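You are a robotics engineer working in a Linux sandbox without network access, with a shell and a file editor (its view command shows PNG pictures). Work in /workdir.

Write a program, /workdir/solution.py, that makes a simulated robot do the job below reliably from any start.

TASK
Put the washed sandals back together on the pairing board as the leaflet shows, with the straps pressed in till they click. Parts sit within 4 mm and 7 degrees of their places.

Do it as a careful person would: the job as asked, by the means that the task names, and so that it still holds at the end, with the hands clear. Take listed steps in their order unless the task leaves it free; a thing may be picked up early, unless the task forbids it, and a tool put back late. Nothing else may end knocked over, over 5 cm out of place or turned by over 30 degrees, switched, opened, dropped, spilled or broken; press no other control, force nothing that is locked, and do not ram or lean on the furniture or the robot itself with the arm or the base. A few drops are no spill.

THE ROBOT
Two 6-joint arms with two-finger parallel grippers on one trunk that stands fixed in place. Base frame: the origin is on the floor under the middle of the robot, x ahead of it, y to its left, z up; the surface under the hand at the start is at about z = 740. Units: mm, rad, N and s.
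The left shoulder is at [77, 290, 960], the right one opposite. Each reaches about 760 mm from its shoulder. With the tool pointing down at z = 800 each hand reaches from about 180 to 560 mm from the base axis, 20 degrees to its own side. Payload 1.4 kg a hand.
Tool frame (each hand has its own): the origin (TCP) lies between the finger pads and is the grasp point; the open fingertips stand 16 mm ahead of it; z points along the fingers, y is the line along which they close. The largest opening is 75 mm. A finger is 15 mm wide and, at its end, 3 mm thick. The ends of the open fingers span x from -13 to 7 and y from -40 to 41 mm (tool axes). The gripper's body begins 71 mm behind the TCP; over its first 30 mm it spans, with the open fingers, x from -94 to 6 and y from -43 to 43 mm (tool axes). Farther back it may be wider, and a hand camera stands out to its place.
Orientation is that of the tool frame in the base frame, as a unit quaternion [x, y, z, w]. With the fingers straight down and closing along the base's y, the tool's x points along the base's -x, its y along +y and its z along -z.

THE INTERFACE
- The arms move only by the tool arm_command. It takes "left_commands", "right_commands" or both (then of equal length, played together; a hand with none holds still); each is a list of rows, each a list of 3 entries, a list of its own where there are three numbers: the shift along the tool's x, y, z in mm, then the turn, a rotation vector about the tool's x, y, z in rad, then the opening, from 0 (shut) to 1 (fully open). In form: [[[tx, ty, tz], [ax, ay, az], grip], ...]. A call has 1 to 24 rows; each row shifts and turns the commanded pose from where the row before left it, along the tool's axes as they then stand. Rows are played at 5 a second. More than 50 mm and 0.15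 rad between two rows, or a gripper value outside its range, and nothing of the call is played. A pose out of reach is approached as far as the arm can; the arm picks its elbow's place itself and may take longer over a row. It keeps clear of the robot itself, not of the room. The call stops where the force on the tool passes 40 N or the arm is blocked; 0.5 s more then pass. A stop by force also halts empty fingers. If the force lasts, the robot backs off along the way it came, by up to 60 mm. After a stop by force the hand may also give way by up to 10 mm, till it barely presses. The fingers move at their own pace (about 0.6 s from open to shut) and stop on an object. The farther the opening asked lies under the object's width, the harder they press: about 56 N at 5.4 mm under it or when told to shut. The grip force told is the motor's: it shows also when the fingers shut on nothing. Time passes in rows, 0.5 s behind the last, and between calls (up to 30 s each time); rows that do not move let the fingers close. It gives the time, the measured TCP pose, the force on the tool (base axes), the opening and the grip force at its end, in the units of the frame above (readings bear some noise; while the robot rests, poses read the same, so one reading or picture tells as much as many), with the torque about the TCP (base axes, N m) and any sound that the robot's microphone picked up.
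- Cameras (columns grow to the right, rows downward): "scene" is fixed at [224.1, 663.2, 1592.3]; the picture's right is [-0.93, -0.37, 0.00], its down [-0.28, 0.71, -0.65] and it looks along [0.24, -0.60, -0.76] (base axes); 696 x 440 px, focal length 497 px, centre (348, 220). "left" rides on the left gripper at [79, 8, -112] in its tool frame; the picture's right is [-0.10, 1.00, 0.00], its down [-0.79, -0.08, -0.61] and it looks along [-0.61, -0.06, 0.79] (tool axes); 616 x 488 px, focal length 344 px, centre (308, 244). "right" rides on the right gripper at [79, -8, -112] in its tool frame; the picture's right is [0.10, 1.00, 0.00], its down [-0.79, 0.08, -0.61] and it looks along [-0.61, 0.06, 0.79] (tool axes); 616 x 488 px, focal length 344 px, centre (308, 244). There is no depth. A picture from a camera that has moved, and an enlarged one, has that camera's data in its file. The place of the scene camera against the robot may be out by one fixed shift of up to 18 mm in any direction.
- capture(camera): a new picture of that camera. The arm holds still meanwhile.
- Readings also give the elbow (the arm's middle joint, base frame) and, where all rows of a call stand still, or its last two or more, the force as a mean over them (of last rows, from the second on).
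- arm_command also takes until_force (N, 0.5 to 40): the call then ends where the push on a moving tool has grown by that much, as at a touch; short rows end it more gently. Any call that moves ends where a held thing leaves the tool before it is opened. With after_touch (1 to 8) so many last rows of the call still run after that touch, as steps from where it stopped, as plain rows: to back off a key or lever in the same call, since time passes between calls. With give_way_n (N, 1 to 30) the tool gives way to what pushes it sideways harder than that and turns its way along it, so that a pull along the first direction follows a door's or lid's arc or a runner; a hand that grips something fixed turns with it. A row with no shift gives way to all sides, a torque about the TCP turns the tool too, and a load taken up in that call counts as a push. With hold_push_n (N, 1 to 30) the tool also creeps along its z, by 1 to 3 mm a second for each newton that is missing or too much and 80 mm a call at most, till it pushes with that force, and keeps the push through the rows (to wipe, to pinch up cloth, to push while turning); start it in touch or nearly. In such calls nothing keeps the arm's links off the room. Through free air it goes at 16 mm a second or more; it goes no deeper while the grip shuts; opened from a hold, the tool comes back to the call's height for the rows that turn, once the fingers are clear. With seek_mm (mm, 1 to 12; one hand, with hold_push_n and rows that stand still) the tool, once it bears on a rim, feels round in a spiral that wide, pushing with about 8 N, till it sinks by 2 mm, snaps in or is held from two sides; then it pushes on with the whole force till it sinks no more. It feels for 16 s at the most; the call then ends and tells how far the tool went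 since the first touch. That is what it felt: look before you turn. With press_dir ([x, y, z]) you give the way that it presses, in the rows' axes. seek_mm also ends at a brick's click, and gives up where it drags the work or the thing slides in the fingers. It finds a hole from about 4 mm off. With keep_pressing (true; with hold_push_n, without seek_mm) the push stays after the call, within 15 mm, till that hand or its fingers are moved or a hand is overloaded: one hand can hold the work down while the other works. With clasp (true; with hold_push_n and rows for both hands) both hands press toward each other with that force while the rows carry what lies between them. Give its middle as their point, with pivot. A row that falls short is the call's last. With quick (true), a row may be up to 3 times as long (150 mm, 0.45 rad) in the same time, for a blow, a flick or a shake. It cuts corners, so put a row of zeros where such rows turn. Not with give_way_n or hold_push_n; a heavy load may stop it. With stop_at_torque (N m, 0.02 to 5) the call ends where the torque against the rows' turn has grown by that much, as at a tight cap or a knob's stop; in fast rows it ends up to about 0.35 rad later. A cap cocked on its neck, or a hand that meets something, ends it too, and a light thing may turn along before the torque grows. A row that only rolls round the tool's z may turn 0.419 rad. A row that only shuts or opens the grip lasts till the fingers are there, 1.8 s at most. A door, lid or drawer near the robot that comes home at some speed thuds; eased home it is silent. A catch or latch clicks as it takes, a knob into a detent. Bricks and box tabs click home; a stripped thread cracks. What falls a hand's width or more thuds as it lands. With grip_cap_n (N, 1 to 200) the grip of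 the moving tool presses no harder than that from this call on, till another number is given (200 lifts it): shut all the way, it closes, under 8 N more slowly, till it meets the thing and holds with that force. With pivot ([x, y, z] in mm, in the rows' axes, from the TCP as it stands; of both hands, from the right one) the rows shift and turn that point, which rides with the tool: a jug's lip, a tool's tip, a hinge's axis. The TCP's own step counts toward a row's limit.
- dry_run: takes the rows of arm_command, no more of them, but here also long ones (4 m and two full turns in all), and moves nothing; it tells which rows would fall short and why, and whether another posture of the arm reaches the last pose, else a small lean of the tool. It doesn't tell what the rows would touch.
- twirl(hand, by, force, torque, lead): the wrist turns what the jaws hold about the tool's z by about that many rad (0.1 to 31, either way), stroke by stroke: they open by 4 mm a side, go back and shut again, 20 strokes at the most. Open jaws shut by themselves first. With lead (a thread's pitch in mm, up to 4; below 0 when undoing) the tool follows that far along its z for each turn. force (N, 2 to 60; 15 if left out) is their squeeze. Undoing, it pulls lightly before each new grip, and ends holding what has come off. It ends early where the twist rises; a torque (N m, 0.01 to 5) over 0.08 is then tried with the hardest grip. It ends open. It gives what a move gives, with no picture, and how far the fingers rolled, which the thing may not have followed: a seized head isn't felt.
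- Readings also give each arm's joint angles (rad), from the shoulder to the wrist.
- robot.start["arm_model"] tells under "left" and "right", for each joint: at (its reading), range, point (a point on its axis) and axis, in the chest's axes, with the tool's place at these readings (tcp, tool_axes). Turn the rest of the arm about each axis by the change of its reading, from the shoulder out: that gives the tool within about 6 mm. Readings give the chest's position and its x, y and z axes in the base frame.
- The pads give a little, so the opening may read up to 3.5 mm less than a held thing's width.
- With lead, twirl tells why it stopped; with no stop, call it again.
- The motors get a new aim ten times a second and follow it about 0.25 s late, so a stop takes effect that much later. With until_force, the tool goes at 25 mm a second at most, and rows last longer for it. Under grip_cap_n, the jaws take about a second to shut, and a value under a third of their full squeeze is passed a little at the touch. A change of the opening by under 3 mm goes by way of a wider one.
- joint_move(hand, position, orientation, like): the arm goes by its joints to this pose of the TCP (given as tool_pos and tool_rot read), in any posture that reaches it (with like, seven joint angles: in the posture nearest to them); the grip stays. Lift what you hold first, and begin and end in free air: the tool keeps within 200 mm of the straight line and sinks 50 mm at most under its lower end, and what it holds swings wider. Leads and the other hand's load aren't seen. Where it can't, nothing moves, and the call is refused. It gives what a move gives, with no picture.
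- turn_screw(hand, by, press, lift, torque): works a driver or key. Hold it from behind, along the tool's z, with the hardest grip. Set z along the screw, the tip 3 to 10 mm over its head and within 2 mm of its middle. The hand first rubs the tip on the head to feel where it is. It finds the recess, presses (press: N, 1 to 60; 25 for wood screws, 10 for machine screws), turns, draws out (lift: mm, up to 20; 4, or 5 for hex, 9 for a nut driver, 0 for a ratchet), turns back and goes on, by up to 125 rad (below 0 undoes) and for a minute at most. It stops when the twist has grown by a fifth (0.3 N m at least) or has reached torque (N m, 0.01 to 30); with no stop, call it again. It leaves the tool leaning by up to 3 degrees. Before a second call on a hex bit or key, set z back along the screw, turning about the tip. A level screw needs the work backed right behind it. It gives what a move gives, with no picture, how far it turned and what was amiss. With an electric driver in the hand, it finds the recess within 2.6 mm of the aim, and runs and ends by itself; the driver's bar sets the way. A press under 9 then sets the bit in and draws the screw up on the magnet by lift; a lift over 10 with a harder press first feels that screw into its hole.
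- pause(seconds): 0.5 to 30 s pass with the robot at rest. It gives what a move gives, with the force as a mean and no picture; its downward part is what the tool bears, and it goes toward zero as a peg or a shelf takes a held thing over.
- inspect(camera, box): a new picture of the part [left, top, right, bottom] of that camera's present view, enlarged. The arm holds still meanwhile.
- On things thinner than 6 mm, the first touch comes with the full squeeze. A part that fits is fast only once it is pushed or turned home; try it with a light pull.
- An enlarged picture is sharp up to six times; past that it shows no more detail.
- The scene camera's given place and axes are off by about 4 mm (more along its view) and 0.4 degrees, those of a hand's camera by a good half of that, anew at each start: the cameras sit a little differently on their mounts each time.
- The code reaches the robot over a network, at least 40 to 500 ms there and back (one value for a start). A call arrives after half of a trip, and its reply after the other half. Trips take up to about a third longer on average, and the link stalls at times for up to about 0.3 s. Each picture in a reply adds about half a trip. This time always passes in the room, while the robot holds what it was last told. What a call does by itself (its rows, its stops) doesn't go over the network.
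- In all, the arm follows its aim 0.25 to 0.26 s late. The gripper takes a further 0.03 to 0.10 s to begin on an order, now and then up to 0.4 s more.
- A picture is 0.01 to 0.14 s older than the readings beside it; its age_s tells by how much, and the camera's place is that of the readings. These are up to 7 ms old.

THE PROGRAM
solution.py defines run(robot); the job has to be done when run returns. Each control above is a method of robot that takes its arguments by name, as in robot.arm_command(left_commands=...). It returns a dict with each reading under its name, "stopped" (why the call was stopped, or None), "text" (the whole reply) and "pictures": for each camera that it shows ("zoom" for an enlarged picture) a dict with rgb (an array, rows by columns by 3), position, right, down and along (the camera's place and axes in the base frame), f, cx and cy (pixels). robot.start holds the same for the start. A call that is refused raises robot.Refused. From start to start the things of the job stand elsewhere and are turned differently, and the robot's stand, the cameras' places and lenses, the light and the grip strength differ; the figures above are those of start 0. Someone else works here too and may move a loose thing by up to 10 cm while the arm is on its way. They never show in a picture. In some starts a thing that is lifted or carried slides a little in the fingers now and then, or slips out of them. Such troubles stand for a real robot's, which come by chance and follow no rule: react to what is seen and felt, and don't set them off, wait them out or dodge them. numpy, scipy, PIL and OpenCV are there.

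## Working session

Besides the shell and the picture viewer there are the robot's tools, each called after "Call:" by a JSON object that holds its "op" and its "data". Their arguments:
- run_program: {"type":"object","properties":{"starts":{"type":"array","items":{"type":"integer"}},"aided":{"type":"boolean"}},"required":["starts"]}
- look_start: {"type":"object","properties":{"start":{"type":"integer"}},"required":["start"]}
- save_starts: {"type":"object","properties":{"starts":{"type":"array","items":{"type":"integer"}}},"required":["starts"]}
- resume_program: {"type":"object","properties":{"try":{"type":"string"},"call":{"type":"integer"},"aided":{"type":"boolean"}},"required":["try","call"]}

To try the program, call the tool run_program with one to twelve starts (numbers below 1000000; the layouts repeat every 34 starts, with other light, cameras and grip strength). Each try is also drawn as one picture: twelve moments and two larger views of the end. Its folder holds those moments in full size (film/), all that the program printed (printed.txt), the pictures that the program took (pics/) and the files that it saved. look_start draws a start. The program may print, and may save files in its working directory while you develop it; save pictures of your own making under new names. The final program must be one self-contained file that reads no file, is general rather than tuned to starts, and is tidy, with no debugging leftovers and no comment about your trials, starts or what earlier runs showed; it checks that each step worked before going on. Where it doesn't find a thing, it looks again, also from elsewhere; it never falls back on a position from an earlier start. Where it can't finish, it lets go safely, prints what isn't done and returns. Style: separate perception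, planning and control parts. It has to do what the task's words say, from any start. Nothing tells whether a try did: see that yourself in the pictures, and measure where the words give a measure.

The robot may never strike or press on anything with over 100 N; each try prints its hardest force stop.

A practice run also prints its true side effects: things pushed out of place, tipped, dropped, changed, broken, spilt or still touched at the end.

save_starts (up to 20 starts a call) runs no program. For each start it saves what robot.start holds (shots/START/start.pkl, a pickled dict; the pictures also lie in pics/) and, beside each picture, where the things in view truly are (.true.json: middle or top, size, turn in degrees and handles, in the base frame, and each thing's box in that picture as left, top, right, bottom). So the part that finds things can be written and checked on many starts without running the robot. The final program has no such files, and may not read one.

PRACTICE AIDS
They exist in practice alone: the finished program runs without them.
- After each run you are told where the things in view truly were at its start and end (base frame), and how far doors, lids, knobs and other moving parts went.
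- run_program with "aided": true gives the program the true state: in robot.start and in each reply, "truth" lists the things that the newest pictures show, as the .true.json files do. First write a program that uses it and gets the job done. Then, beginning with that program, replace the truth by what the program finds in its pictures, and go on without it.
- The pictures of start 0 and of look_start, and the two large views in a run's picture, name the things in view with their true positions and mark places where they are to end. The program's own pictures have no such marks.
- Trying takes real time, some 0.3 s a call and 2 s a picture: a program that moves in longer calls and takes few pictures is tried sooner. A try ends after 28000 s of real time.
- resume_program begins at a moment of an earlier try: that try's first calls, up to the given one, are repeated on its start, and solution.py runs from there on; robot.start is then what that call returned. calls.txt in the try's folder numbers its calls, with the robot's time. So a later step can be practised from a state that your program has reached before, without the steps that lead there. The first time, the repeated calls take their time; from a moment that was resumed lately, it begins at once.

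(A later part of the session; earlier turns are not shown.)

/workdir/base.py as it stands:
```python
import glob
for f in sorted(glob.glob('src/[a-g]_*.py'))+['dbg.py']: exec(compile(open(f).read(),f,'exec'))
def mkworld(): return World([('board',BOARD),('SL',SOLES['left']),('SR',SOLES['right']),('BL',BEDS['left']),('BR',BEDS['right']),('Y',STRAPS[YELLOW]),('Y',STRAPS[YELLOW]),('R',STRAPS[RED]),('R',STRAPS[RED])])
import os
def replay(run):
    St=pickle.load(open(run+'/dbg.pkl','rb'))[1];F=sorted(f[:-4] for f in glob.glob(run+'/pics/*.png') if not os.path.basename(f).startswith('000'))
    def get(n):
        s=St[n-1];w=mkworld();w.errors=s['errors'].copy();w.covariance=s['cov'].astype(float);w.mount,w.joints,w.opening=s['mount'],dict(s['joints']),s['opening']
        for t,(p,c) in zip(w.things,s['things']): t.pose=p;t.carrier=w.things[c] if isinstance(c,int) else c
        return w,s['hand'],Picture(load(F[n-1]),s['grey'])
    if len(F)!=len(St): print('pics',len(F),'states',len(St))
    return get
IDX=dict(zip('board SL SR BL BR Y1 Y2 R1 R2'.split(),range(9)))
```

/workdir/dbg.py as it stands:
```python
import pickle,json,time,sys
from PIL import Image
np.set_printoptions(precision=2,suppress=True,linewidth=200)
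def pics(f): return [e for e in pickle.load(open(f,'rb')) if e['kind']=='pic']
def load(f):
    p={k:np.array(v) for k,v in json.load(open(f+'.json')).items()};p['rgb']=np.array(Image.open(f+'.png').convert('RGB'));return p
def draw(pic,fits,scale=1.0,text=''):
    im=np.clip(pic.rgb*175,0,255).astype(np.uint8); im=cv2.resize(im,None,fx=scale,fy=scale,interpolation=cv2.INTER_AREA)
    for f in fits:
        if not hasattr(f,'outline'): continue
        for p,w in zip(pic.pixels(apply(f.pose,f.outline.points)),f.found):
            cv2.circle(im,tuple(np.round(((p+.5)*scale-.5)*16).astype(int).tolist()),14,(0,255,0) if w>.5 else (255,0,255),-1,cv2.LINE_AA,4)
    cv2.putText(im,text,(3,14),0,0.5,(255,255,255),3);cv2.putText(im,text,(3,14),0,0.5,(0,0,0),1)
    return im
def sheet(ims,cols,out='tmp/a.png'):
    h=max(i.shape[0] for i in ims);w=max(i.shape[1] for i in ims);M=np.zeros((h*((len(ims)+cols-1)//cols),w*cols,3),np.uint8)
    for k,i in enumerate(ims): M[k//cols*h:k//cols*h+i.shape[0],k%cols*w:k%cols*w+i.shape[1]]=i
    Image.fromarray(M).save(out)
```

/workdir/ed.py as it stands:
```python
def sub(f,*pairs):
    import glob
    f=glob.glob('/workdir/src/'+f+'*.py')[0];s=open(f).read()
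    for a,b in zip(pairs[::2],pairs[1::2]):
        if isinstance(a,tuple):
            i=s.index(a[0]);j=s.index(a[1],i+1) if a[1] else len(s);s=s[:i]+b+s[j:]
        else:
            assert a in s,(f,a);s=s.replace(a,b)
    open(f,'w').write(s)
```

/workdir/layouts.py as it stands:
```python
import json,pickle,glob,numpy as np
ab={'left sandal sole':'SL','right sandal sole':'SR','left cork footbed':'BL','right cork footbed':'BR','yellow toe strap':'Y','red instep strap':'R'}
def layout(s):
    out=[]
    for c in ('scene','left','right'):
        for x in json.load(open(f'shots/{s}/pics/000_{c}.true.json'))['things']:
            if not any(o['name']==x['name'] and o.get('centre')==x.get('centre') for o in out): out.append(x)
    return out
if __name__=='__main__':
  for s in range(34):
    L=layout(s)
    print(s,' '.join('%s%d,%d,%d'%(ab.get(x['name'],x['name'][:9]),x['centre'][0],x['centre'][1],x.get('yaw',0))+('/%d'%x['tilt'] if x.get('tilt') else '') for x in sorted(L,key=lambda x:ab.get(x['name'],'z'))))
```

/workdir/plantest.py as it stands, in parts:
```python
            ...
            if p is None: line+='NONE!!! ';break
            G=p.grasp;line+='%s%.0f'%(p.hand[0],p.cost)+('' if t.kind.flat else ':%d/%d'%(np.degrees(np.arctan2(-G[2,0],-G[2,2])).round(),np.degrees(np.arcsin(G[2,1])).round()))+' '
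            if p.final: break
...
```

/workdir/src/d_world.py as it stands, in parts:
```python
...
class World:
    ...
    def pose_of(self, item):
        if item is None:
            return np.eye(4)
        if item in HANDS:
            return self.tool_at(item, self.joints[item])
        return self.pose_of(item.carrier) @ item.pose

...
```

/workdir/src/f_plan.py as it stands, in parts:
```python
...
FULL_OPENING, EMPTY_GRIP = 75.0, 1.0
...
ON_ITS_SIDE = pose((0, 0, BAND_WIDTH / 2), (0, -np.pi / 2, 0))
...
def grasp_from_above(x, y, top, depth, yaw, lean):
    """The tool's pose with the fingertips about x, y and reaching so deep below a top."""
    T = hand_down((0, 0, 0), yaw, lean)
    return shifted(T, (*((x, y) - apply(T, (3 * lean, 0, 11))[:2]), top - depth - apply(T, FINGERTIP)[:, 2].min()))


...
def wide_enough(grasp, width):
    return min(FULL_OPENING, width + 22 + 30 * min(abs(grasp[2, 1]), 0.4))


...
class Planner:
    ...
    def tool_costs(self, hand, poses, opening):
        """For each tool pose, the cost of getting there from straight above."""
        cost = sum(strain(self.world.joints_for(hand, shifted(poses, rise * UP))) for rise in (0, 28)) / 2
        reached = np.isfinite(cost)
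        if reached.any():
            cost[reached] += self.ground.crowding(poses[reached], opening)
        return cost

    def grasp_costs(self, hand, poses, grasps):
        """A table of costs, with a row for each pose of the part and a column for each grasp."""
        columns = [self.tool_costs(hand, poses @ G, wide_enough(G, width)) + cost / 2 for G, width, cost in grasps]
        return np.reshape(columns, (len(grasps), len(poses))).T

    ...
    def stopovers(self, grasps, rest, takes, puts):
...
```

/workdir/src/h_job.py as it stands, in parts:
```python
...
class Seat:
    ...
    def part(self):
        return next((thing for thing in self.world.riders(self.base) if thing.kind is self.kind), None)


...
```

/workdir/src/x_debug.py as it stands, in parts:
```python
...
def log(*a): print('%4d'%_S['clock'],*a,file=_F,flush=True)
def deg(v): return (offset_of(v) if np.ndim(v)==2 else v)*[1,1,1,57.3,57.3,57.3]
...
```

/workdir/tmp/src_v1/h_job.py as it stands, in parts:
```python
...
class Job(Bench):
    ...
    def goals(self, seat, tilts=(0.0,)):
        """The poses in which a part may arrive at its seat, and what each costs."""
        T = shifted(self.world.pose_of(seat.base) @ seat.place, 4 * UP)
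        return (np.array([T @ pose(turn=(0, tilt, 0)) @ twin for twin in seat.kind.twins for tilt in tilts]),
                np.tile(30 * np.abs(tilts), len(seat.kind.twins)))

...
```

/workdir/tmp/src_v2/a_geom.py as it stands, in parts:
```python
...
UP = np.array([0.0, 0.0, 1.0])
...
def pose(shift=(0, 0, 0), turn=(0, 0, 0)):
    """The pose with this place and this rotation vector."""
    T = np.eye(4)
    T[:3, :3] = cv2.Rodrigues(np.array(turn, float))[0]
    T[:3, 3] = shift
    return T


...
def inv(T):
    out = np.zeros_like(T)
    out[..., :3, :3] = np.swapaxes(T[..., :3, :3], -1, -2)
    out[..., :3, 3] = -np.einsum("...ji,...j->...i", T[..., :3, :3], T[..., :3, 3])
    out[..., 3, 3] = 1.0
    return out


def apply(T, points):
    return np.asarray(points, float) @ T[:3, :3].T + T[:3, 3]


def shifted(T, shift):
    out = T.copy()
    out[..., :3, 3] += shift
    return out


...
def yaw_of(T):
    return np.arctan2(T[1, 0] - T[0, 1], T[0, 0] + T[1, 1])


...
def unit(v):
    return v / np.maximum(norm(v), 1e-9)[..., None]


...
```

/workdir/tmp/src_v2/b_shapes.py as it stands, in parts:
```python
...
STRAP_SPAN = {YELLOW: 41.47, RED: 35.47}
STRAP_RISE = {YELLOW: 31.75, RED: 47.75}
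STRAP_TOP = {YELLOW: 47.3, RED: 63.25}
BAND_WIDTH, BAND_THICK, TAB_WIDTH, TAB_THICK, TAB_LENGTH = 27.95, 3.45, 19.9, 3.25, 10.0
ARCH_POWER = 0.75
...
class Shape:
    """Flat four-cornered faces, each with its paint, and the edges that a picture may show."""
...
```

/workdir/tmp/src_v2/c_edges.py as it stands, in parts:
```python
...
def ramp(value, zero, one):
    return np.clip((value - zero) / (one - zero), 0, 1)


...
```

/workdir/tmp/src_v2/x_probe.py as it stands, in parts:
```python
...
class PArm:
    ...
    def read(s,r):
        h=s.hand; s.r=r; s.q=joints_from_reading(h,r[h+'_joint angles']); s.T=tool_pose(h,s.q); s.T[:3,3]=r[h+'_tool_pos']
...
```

```bash
cd /workdir; for d in runs/022*; do echo $d $(grep PUT_IN $d/log.txt | awk '{print $3":"$5}'); done; grep -h "TOLD" runs/022*/log.txt | grep -v "heard: snap'\]$" | cut -c1-200; grep -h -A7 "PICK R.*cant -\?3" runs/022*/log.txt | grep -E "PICK|in hand|MISH|SLID" | cut -c1-100
```

```text
runs/022_start35 SL:sDsDssDssD SR:ssD BL:sssDbPD BR:ssDbPDsssDbPDssDbPD Y2:ssDb/ Y1:sssDb/ R2:[ R2:sDbPP/ R1:ssDbP/
runs/022_start36 SL:[-2.1 SL:ssD SR:ssD BL:ssDbPD BR:ssDbPD Y2:sssDbP/ Y1:ssDbP/ R1:ssDbP/ R2:ssDb/
runs/022_start42 SL:s SL:ssD SR:ssD BL:ssDbPDsDbPDsDbPD BR:sDbPDssDbPDsDbPD Y2:sDbPPP/ Y1:ssDbP/ R2:sssDbP/
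runs/022_start43 SL:sD SR:ssD BL:sssDbPD BR:ssDbPD Y1:sssssDbP/ Y2:sssDsDbPPPPsssDsssssDsDbPPPPssDssDbPPPP/ R1:sssDbP/ R2:ssDsDbPP/
runs/022_start49 SL:ssD SR:ssD BL:ssDbPD BR:ssDbPD Y2:ssDbP/ Y1:sDbPP/ R2:sssDbP/ R1:sssDbPPPPssDbPPP/
runs/022_start56 SL:ssDssD SR:ssD BL:ssDbPD BR:sDbPD Y2:ssDbPP/ Y1:sssDbP/ R1:sssDbPP/bb R2:sssDbP/
runs/022_start66 SL:sD SR:ssD BL:sssssDbPD BR:sssDbPD Y2:sssDbP/ Y1:sssDbP/ R1:ssssDssDbP/
runs/022_start67 SL:sD SR:sD BL:sssDbPDsDbPDssDbPDsDbPDsssDbPD BR:ssDsDbPDssDssDbPDssDbPDsssDbPDssDbPDssDbPD BR:sDbPDssDbPD Y2:ssDbP/ Y1:ssssDbP/ R1:ssDbP/ R2:ssDbPPPPsDbPPPP/
  76 TOLD left stopped in row 15 (left hand): the held thing left the tool; the commanded pose is now the measured one ['stopped in row 15 (left hand): the held thing left the tool; the commanded pose
 151 TOLD right stopped in row 12 (right hand): the held thing left the tool; the commanded pose is now the measured one ['stopped in row 12 (right hand): the held thing left the tool; the commanded p
 384 TOLD right stopped in row 9 (right hand): the held thing left the tool; the commanded pose is now the measured one ['stopped in row 9 (right hand): the held thing left the tool; the commanded pos
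 378 TOLD right stopped in row 11 (right hand): the held thing left the tool; the commanded pose is now the measured one ['stopped in row 11 (right hand): the held thing left the tool; the commanded p
 701 PICK R1 left cost 15.1 final 0 at -1 lean 14 cant 38 from 728,218,175 to 394,-124,165
 740 MISHAP p118 the fingers did not close on it
 748 PICK R1 left cost 15.3 final 0 at -1 lean 15 cant 38 from 727,219,175 to 394,-14,180
 751 MISHAP p119 it is not where it was seen before
 478 PICK R2 left cost 14.5 final 0 at 1 lean 7 cant -38 from 727,240,-2 to 420,146,-90
 506   SLID p84 load R2 0.95/85 [-4.9  0.5  1.9 -1.2  4.7 -6.2] 
 506   in hand [-5.6  0.4  0.2 -1.6  5.2 -6. ] width 25.1 reaches 2
 547 PICK R1 left cost 11.3 final 0 at 0 lean -14 cant 30 from 698,237,156 to 398,-3,165
 569   SLID p98 load R1 0.94/74 [-0.1  0.5  0.8 -0.5 -4.2  2.9] 
 569   in hand [ 3.3  3.8 -1.5 -0.5 -4.2  2.8] width 26.9 reaches 1
 383 PICK R2 left cost 13.0 final 0 at 1 lean 7 cant 38 from 716,277,-2 to 349,-35,15
 408 MISHAP p69 the fingers did not close on it
 415 PICK R2 left cost 13.3 final 0 at 1 lean 7 cant 38 from 715,277,-2 to 349,-78,0
 418 MISHAP p70 it is not where it was seen before
 650 PICK R2 right cost 10.1 final 0 at 0 lean 7 cant 30 from 672,-217,9 to 300,-60,180
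 674   SLID p128 load R2 0.95/78 [ 1.2 -2.2  3.3 -1.3  6.1  2.6] 
 674   in hand [-5.7 -2.6 -2.6 -1.4  7.1  2.9] width 26.3 reaches 1
```

```bash
cd /workdir && awk '$1>=701 && $1<=752' runs/022_start42/log.txt | grep -E "R1|MISH" | cut -c1-100; awk '$1>=383 && $1<=420' runs/022_start66/log.txt | grep -E "R2|MISH" | cut -c1-100; cat > vv.py <<'E'
import sys,pickle,cv2,numpy as np,glob
exec(open('dbg.py').read())
ims=[]
for a in sys.argv[1:]:
    if '_' in a: r,s=a.split('_');S=pickle.load(open(f'runs/{r}_start{s}/dbg.pkl','rb'))[0]
    else: ims.append(cv2.imdecode(S[int(a)-1],1)[...,::-1])
n=len(ims);k=.85 if n<=4 else .7 if n<=6 else .58
sheet([cv2.resize(i,None,fx=k,fy=k,interpolation=cv2.INTER_AREA) for i in ims],min(n,2 if n<=4 else 3 if n<=6 else 4))
E
python3 vv.py 022_42 113 114 118 119 022_66 67 68 69 70
```

```text
 701 PICK R1 left cost 15.1 final 0 at -1 lean 14 cant 38 from 728,218,175 to 394,-124,165
 715       p114 l R1 0.93/91 [ 0.8  2.6  2.2 -0.1  0.2 -0.3] 
 721       p115 l R1 0.89/68 [-0.5 -2.8 -0.7  0.  -0.   0.3] 
 726       p116 l R1 0.93/70 [-0.2  3.9 -0.1  0.2  0.1  0. ] 
 732       p117 l R1 0.92/71 [-0.1 -2.7  0.   0.4 -0.   0.1] 
 737       p118 l R1 0.92/72 [-0.1 -0.1  0.1  0.1  0.  -0.1] 
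 740 MISHAP p118 the fingers did not close on it
 748 PICK R1 left cost 15.3 final 0 at -1 lean 15 cant 38 from 727,219,175 to 394,-14,180
 751       p119 l R1 0.12/12 [-0.  -8.2 -1.4 -0.2 -0.1  0.6] UNSEEN
 751     forget R1 check_known
 751    p119 found R1 [732. 218. 754.] yaw 157 tilt 90 share 0.94
 751 MISHAP p119 it is not where it was seen before
 383 PICK R2 left cost 13.0 final 0 at 1 lean 7 cant 38 from 716,277,-2 to 349,-35,15
 400       p68 l R2 0.97/83 [-0.4 -1.6 -2.7  0.2 -0.  -0.4] 
 405       p69 l R2 0.95/79 [-1.   2.7 -2.3 -0.2 -0.   0.1] 
 408 MISHAP p69 the fingers did not close on it
 415 PICK R2 left cost 13.3 final 0 at 1 lean 7 cant 38 from 715,277,-2 to 349,-78,0
 418       p70 l R2 0.15/13 [-7.8 -2.3 -7.4 -0.3  1.3 -0.2] UNSEEN
 418     forget R2 check_known
 418    p70 found R2 [704.7 281.8 754. ] yaw -171 tilt 90 share 0.92
 418 MISHAP p70 it is not where it was seen before
```

View /workdir/tmp/a.png

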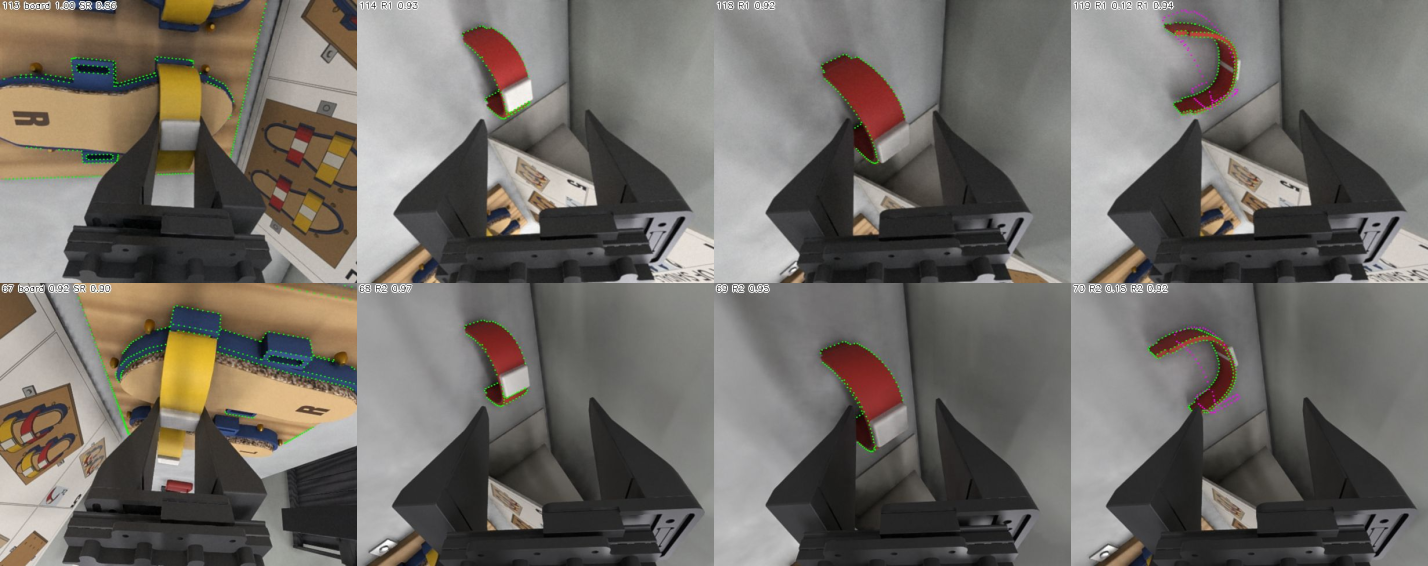

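```bash
cd /workdir && cat > tmp/e8.py <<'E'
from ed import sub
sub('a_','''    way = UP - T[2, 1] * T[:3, 1]
    return shifted(T, rise * way / max(way[2], 0.6))''','''    way = unit(UP - T[2, 1] * T[:3, 1])
    return shifted(T, rise * way / max(way[2], 0.8))''')
sub('f_','22, -22, 30, -30, 38, -38])','22, -22])',
'apply(T, (-2, 0, 2 - 4 * ramp(abs(cant), 0.3, 0.66))))','apply(T, (-2, 0, 2)))',
'''width = BAND_WIDTH * np.cos(cant) + 7 * abs(np.sin(cant))
                yield T, width,''','yield T, BAND_WIDTH,',
('def side_grasps','    for side in (1, -1):\n        for lean in np.radians([46'),
'''def side_grasps(colour):
    """Grasps of a strap that lies on its side: anywhere along its arch to move it, slanting at a leg to stand it up."""
    to_strap, arch = inv(ON_ITS_SIDE), strap_arch(colour)
    for k in (1, 2, 3, 4, 6, 8, 9, 10, 11):
        (y, z), (dy, dz) = arch[k] + (0, 2.0 * (k == 6)), arch[k + 1] - arch[k - 1]
        for yaw in np.arctan2(dy, -dz) + np.array([0, np.pi]):
            for lean in np.radians([5, 25, 44]):
                yield to_strap @ grasp_from_above(-z, y, BAND_WIDTH, 14, yaw, lean), 9.0 if k == 6 else 5.5, 1 + lean + 2 * (k != 6)
''',
('class Transfer','def wide_enough'),
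'''class Transfer:
    """One carry: this hand takes a part with this grasp and brings it to this pose.

    Where the arm cannot meet the part squarely, it comes with a twist, and the closing fingers turn the part.
    """

    def __init__(self, cost, hand, grasp, twist, goal, final):
        self.cost, self.hand, self.twist, self.goal, self.final = cost, hand, pose(turn=twist * UP), goal, final
        self.grasp, self.width = self.twist @ grasp[0], grasp[1]
        self.opening = FULL_OPENING if twist else wide_enough(self.grasp, self.width)


''',
'''    def grasp_costs(self, hand, poses, grasps):
        """A table of costs, with a row for each pose of the part and a column for each grasp."""
        columns = [self.tool_costs(hand, poses @ G, wide_enough(G, width)) + cost / 2 for G, width, cost in grasps]
        return np.reshape(columns, (len(grasps), len(poses))).T
''','''    def grasp_costs(self, hand, poses, grasps, opening=None):
        """A table of costs, with a row for each pose of the part and a column for each grasp."""
        columns = [self.tool_costs(hand, poses @ G, opening or wide_enough(G, width)) + cost / 2 for G, width, cost in grasps]
        return np.reshape(columns, (len(grasps), len(poses))).T

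    def take_costs(self, hand, grasps, twists):
        """For each grasp, the cost of taking the part where it lies, and the twist that this needs."""
        here = self.world.pose_of(self.thing)
        table = np.vstack([self.grasp_costs(hand, here @ pose(turn=twist * UP)[None], grasps, twist and FULL_OPENING)
                           + 3 * (twist != 0) + 7 * twist ** 2 for twist in twists])
        return table.min(0), np.array(twists)[table.argmin(0)]
''',
'takes, puts, plans = {}, {}, []','takes, twists, puts, plans = {}, {}, {}, []',
'''            takes[hand] = self.grasp_costs(hand, here[None], grasps)[0] + whim * self.chance.random(len(grasps))
''','''            takes[hand], twists[hand] = self.take_costs(hand, grasps, TWISTS[:1 if lying else 5 if kind.flat else 9])
            takes[hand] += whim * self.chance.random(len(grasps))
''',
'''                plans.append(Transfer(takes[hand][k] + puts[hand][k], hand, grasps[k], goals[table[:, k].argmin()], final))
''','''                cost, goal = takes[hand][k] + puts[hand][k], goals[table[:, k].argmin()]
                plans.append(Transfer(cost, hand, grasps[k], twists[hand][k], goal, final))
''',
'self.stopovers(grasps, rest, takes, puts)','self.stopovers(grasps, rest, takes, twists, puts)','def stopovers(self, grasps, rest, takes, puts)','def stopovers(self, grasps, rest, takes, twists, puts)',
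'grasps[best[k]], places[place]','grasps[best[k]], twists[hand][best[k]], places[place]',
'YAWS = np.arange(24) * np.pi / 12\n','YAWS = np.arange(24) * np.pi / 12\nTWISTS = np.radians([0, 15, -15, 26, -26, 36, -36, 45, -45])\n')
sub('b_',('def strap_shape','    outward = unit'),'''def strap_arch(colour):
    """The middle line of a strap's band, as y and z."""
    angles = np.linspace(0, np.pi, 13)
    circle = np.column_stack([np.cos(angles), np.sin(angles)]).round(9)
    return np.sign(circle) * np.abs(circle) ** ARCH_POWER * (STRAP_SPAN[colour], STRAP_RISE[colour]) + (0, TAB_LENGTH)


def strap_shape(colour):
    shape, arch, span, top = Shape(), strap_arch(colour), STRAP_SPAN[colour], STRAP_TOP[colour]
''')
sub('x_debug',"'lean %.0f cant %.0f'%(np.degrees(np.arctan2(-M[2,0],-M[2,2])),np.degrees(np.arcsin(M[2,1])))","'lean %.0f cant %.0f tw %.0f'%(np.degrees(np.arctan2(-M[2,0],-M[2,2])),np.degrees(np.arcsin(M[2,1])),np.degrees(yaw_of(p.twist)))",
"deg(w@p.grasp@t.pose)","deg(w@inv(p.twist)@p.grasp@t.pose)")
E
PYTHONPATH=. python3 tmp/e8.py; sed -i "s|.round()))+' '\$|.round()))+('~%d'%np.degrees(yaw_of(p.twist)).round() if yaw_of(p.twist) else '')+' '|" plantest.py;  (python3 plantest.py "[8,15,22,32,33]" > tmp/p1.txt & time python3 plantest.py "[5,6,21,26,9]" > tmp/p2.txt; wait; cat tmp/p1.txt tmp/p2.txt)
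```

```text
8 (560,-100): | SL l6 r0 | SR r0 | BL r5 r0 | BR l6 r0 | Y r3:35/-15 | Y r1:-14/10 | R l14:49/22~36 | R r4:14/-22 
15 (510,0): | SL l5 l0 | SR r5 r0 | BL r6 r1 | BR l1 | Y l1:28/5 | Y r1:28/-5 | R l12:42/22~26 | R r0:21/0 
22 (560,-100): | SL l1 | SR r9 r2 | BL r6 r0 | BR l5 r0 | Y r3:35/-15 | Y r1:-14/10 | R l11:49/0~-36 | R r0:-14/0 
32 (510,-50): | SL l0 | SR r0 | BL r0 | BR l1 | Y l1:35/5 | Y r0:-14/0 | R l13:42/22~45 | R r2:42/0 
33 (460,50): | SL l0 | SR r0 | BL r1 | BR l0 | Y l0:14/0 | Y r0:28/0 | R l2:21/15 | R r11:42/-15~-26 
5 (560,0): | SL l0 | SR r0 | BL r7 r1 | BR l7 l1 | Y l3:35/15 | Y r3:35/-15 | R l12:56/-22 l1:28/5 | R r11:56/-22 r1:28/-5 
6 (460,0): | SL l0 | SR r5 r0 | BL r5 r0 | BR l0 | Y l0:21/0 | Y r0:21/0 | R l0:7/0 | R r5:7/-22 
21 (510,-50): | SL l0 | SR r0 | BL r5 r0 | BR l1 | Y l1:35/5 | Y r0:-14/0 | R l6:-7/22 | R r3:0/-22 
26 (510,0): | SL l0 | SR r0 | BL r1 | BR l1 | Y l1:28/5 | Y r1:28/-5 | R l7:49/-15 | R r5:49/-10 
9 (510,100): | SL l0 | SR r0 | BL r4 | BR l0 | Y l0:-14/0 | Y l1:35/5 | R l2:42/5 | R r4:7/-22 
real	0m42.269s
user	1m21.677s
sys	0m0.743s
```

```bash
cd /workdir && cat > ins.py <<'E'
import sys,re
r,s=sys.argv[1].split('_');L=open(f'runs/{r}_start{s}/log.txt').read().split('\n');on=0;out=''
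for l in L:
    if ' PICK ' in l: on=l.split()[2]==sys.argv[2] and 'final 1' in l
    if not on: continue
    if 'PICK' in l or 'in hand' in l or 'SLID' in l: print(re.sub(' +',' ',l)[:90])
    elif re.search('dip_in|lay_foot|press_s' if len(sys.argv)<4 else 'line_up|dip_in|lay_foot|press_s',l): print(re.sub(' +',' ',l[5:]))
E
python3 ins.py 022_67 BL; python3 ins.py 022_67 BR | head -12; python3 ins.py 022_42 BR; python3 ins.py 022_35 BR; python3 ins.py 022_43 Y2; python3 ins.py 022_49 R1;  python3 ins.py 022_67 R2
```

```text
 137 PICK BL right cost 0.7 final 1 at -22 lean 30 cant 0 from 407,-396,9 to 460,104,-1
 153 in hand [ 0.7 -0. -0.2 -0.6 0.2 -0.7] width 46.1 reaches 1
 p32 dip_in [ 0. -0.7 1.7 -0.2 -1.1 0.1] feet -0.1..3.6
 p33 lay_footbed [ 3.2 2.9 5.3 0.2 -0.4 0.2] feet 4.7..5.9
 p35 dip_in [ 0.9 -0. 3.7 -0.3 -1.7 0.1] feet 1.0..6.5
 p36 lay_footbed [ 4. 0.7 4.9 0.4 -0.7 0.1] feet 3.8..6.0
 p39 dip_in [-0.3 -0.7 2. -0.2 -1.2 -0. ] feet 0.0..4.0
 p40 lay_footbed [ 3.1 1.3 5.2 0.1 -0.4 0.2] feet 4.6..5.8
 p42 dip_in [-0.1 -1.2 2.8 -0.1 -1.7 -0.1] feet 0.0..5.5
 p43 lay_footbed [ 3.9 1.1 5. 0.2 -0.7 0.2] feet 3.9..6.0
 p47 dip_in [ 1.2 -1.2 2. -0.2 -1.3 -0.2] feet 0.0..4.1
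 p48 lay_footbed [-0.4 -0.3 0.8 -0.3 0.6 0.1] feet -0.2..1.9
 251 PICK BR left cost 0.1 final 1 at -20 lean 15 cant 0 from 381,458,30 to 457,-12,-0
 274 in hand [-0.9 0.1 1.2 1.8 0.2 -0.1] width 46.5 reaches 1
 p57 dip_in [ 0.6 0.7 5.6 0.7 -1. -0.2] feet 3.9..7.4
 p59 dip_in [ 0.5 -1. 5.2 -0.3 -1.9 0.1] feet 2.1..8.2
 p60 lay_footbed [ 0.1 -0.9 4.1 0.3 -0.4 0.1] feet 3.3..4.8
 p63 dip_in [-0.9 1.5 5.4 1.2 -1.2 -0.1] feet 3.3..7.7
 p66 dip_in [ 1.8 -1.6 4.5 -0.4 -1.4 -0.1] feet 2.3..6.7
 p67 lay_footbed [ 1.1 -1.1 4.1 -0.3 -1. -0. ] feet 2.5..5.6
 p70 dip_in [ 1.6 0.6 5.2 0.1 -1.9 0.1] feet 2.2..8.2
 p71 lay_footbed [ 1.3 -0.5 4.2 0.4 -0.9 0.4] feet 2.8..5.8
 p75 dip_in [-0.8 0.6 4.9 1.1 -1.1 0. ] feet 2.9..7.0
 p76 lay_footbed [ 0.7 -1. 4. -0.3 -0.7 -0.1] feet 2.9..5.0
 518 PICK BR right cost 0.7 final 1 at -21 lean 25 cant 0 from 419,139,75 to 550,-164,-1
 548 in hand [ 0.6 -0.1 1. 0.3 0.4 -0.5] width 46.4 reaches 2
 p88 dip_in [-1.1 -0.3 3.3 0.4 -1.1 0.3] feet 1.6..5.1
 p89 lay_footbed [ 2.2 0.5 3.2 0.3 -0.9 -0.1] feet 1.7..4.7
 p92 dip_in [-0.2 -0.7 3.4 0.1 -1.4 -0. ] feet 1.2..5.7
 p93 lay_footbed [ 2.3 0.7 3.1 0.3 -1. 0. ] feet 1.5..4.9
 p95 dip_in [-1.1 0.7 3.4 -0.3 -1.2 0.1] feet 1.5..5.2
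 p96 lay_footbed [ 1.6 0.9 3. 0.4 -0.7 0.1] feet 1.9..4.2
 256 PICK BR left cost 3.6 final 1 at -41 lean 40 cant 0 from 536,387,5 to 553,-118,-1
 279 in hand [ 0.8 -0.4 -0.3 -0.3 0.2 -0.5] width 44.3 reaches 2
 p60 dip_in [-0.9 0.2 4.6 -0.3 -1.5 0.3] feet 2.2..7.0
 p61 lay_footbed [ 0. -4.7 5.6 -0.5 -0.2 -0.5] feet 5.2..6.0
 p65 dip_in [ 0.6 0.7 1.9 0.3 -1.4 0. ] feet -0.4..4.2
 p66 lay_footbed [-0.2 -1.9 4.2 -0.2 -0.1 -0.4] feet 4.1..4.4
 p69 dip_in [-0.3 1.2 3.5 0.2 -1.4 0.1] feet 1.3..5.7
 p70 lay_footbed [-1.3 -0.2 0.9 0.1 0.3 -0.1] feet 0.4..1.4
 316 PICK Y2 left cost 1.2 final 1 at -0 lean 35 cant 5 from 496,-47,93 to 550,36,-0
 332 SLID p60 load Y2 0.98/65 [ 3.5 -0.2 1. -0.5 -6. 1.8] 
 332 in hand [ 5.6 3.7 -0.3 -0.1 -7.4 1.7] width 27.4 reaches 1
 p65 dip_in [ 0. 0.7 8.6 0.9 -2.9 -0.1] feet 7.4..9.8
 p67 dip_in [-0.1 0.9 4.2 0.7 -1.8 0. ] feet 3.4..5.1
 p71 dip_in [-0.1 1. 8.4 0.9 -2.4 -0.3] feet 7.3..9.5
 p77 dip_in [-0. -0.3 7.9 0.5 -2.5 0. ] feet 7.1..8.7
 p79 dip_in [-0.2 0.6 0.7 0.7 -1.6 -0.2] feet -0.1..1.5
 p82 dip_in [-0.7 0. 8.5 0.3 -2.4 0.1] feet 7.9..9.2
 p85 dip_in [ 0. 0.7 3.8 0.2 -2.3 -0.2] feet 3.3..4.4
 572 PICK R1 right cost 0.2 final 1 at -0 lean 21 cant 0 from 572,-232,80 to 492,-71,179
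 598 in hand [ 0.4 -2. 2.4 -0.5 -0.4 -0.6] width 27.4 reaches 2
 619 SLID p103 load R1 0.94/86 [-1.1 0.5 -3.4 0.1 0.9 -0.2] 
 p104 dip_in [-0. -0.9 5.1 0.3 -0.5 0. ] feet 4.9..5.4
 p107 dip_in [-0.4 -1.1 3.5 -0.3 0.3 -0.2] feet 3.2..3.7
 699 PICK R2 right cost 0.1 final 1 at -0 lean 14 cant 0 from 307,-59,0 to 440,-11,-1
 713 in hand [ 0.4 1.3 0. -0.2 -0.5 -0. ] width 27.2 reaches 1
 p137 dip_in [-0.6 -0.9 4.1 -0.6 0.3 -0.1] feet 3.7..4.6
 p139 dip_in [-0.5 -0.8 4.4 -0.5 0.2 -0.2] feet 4.1..4.8
```

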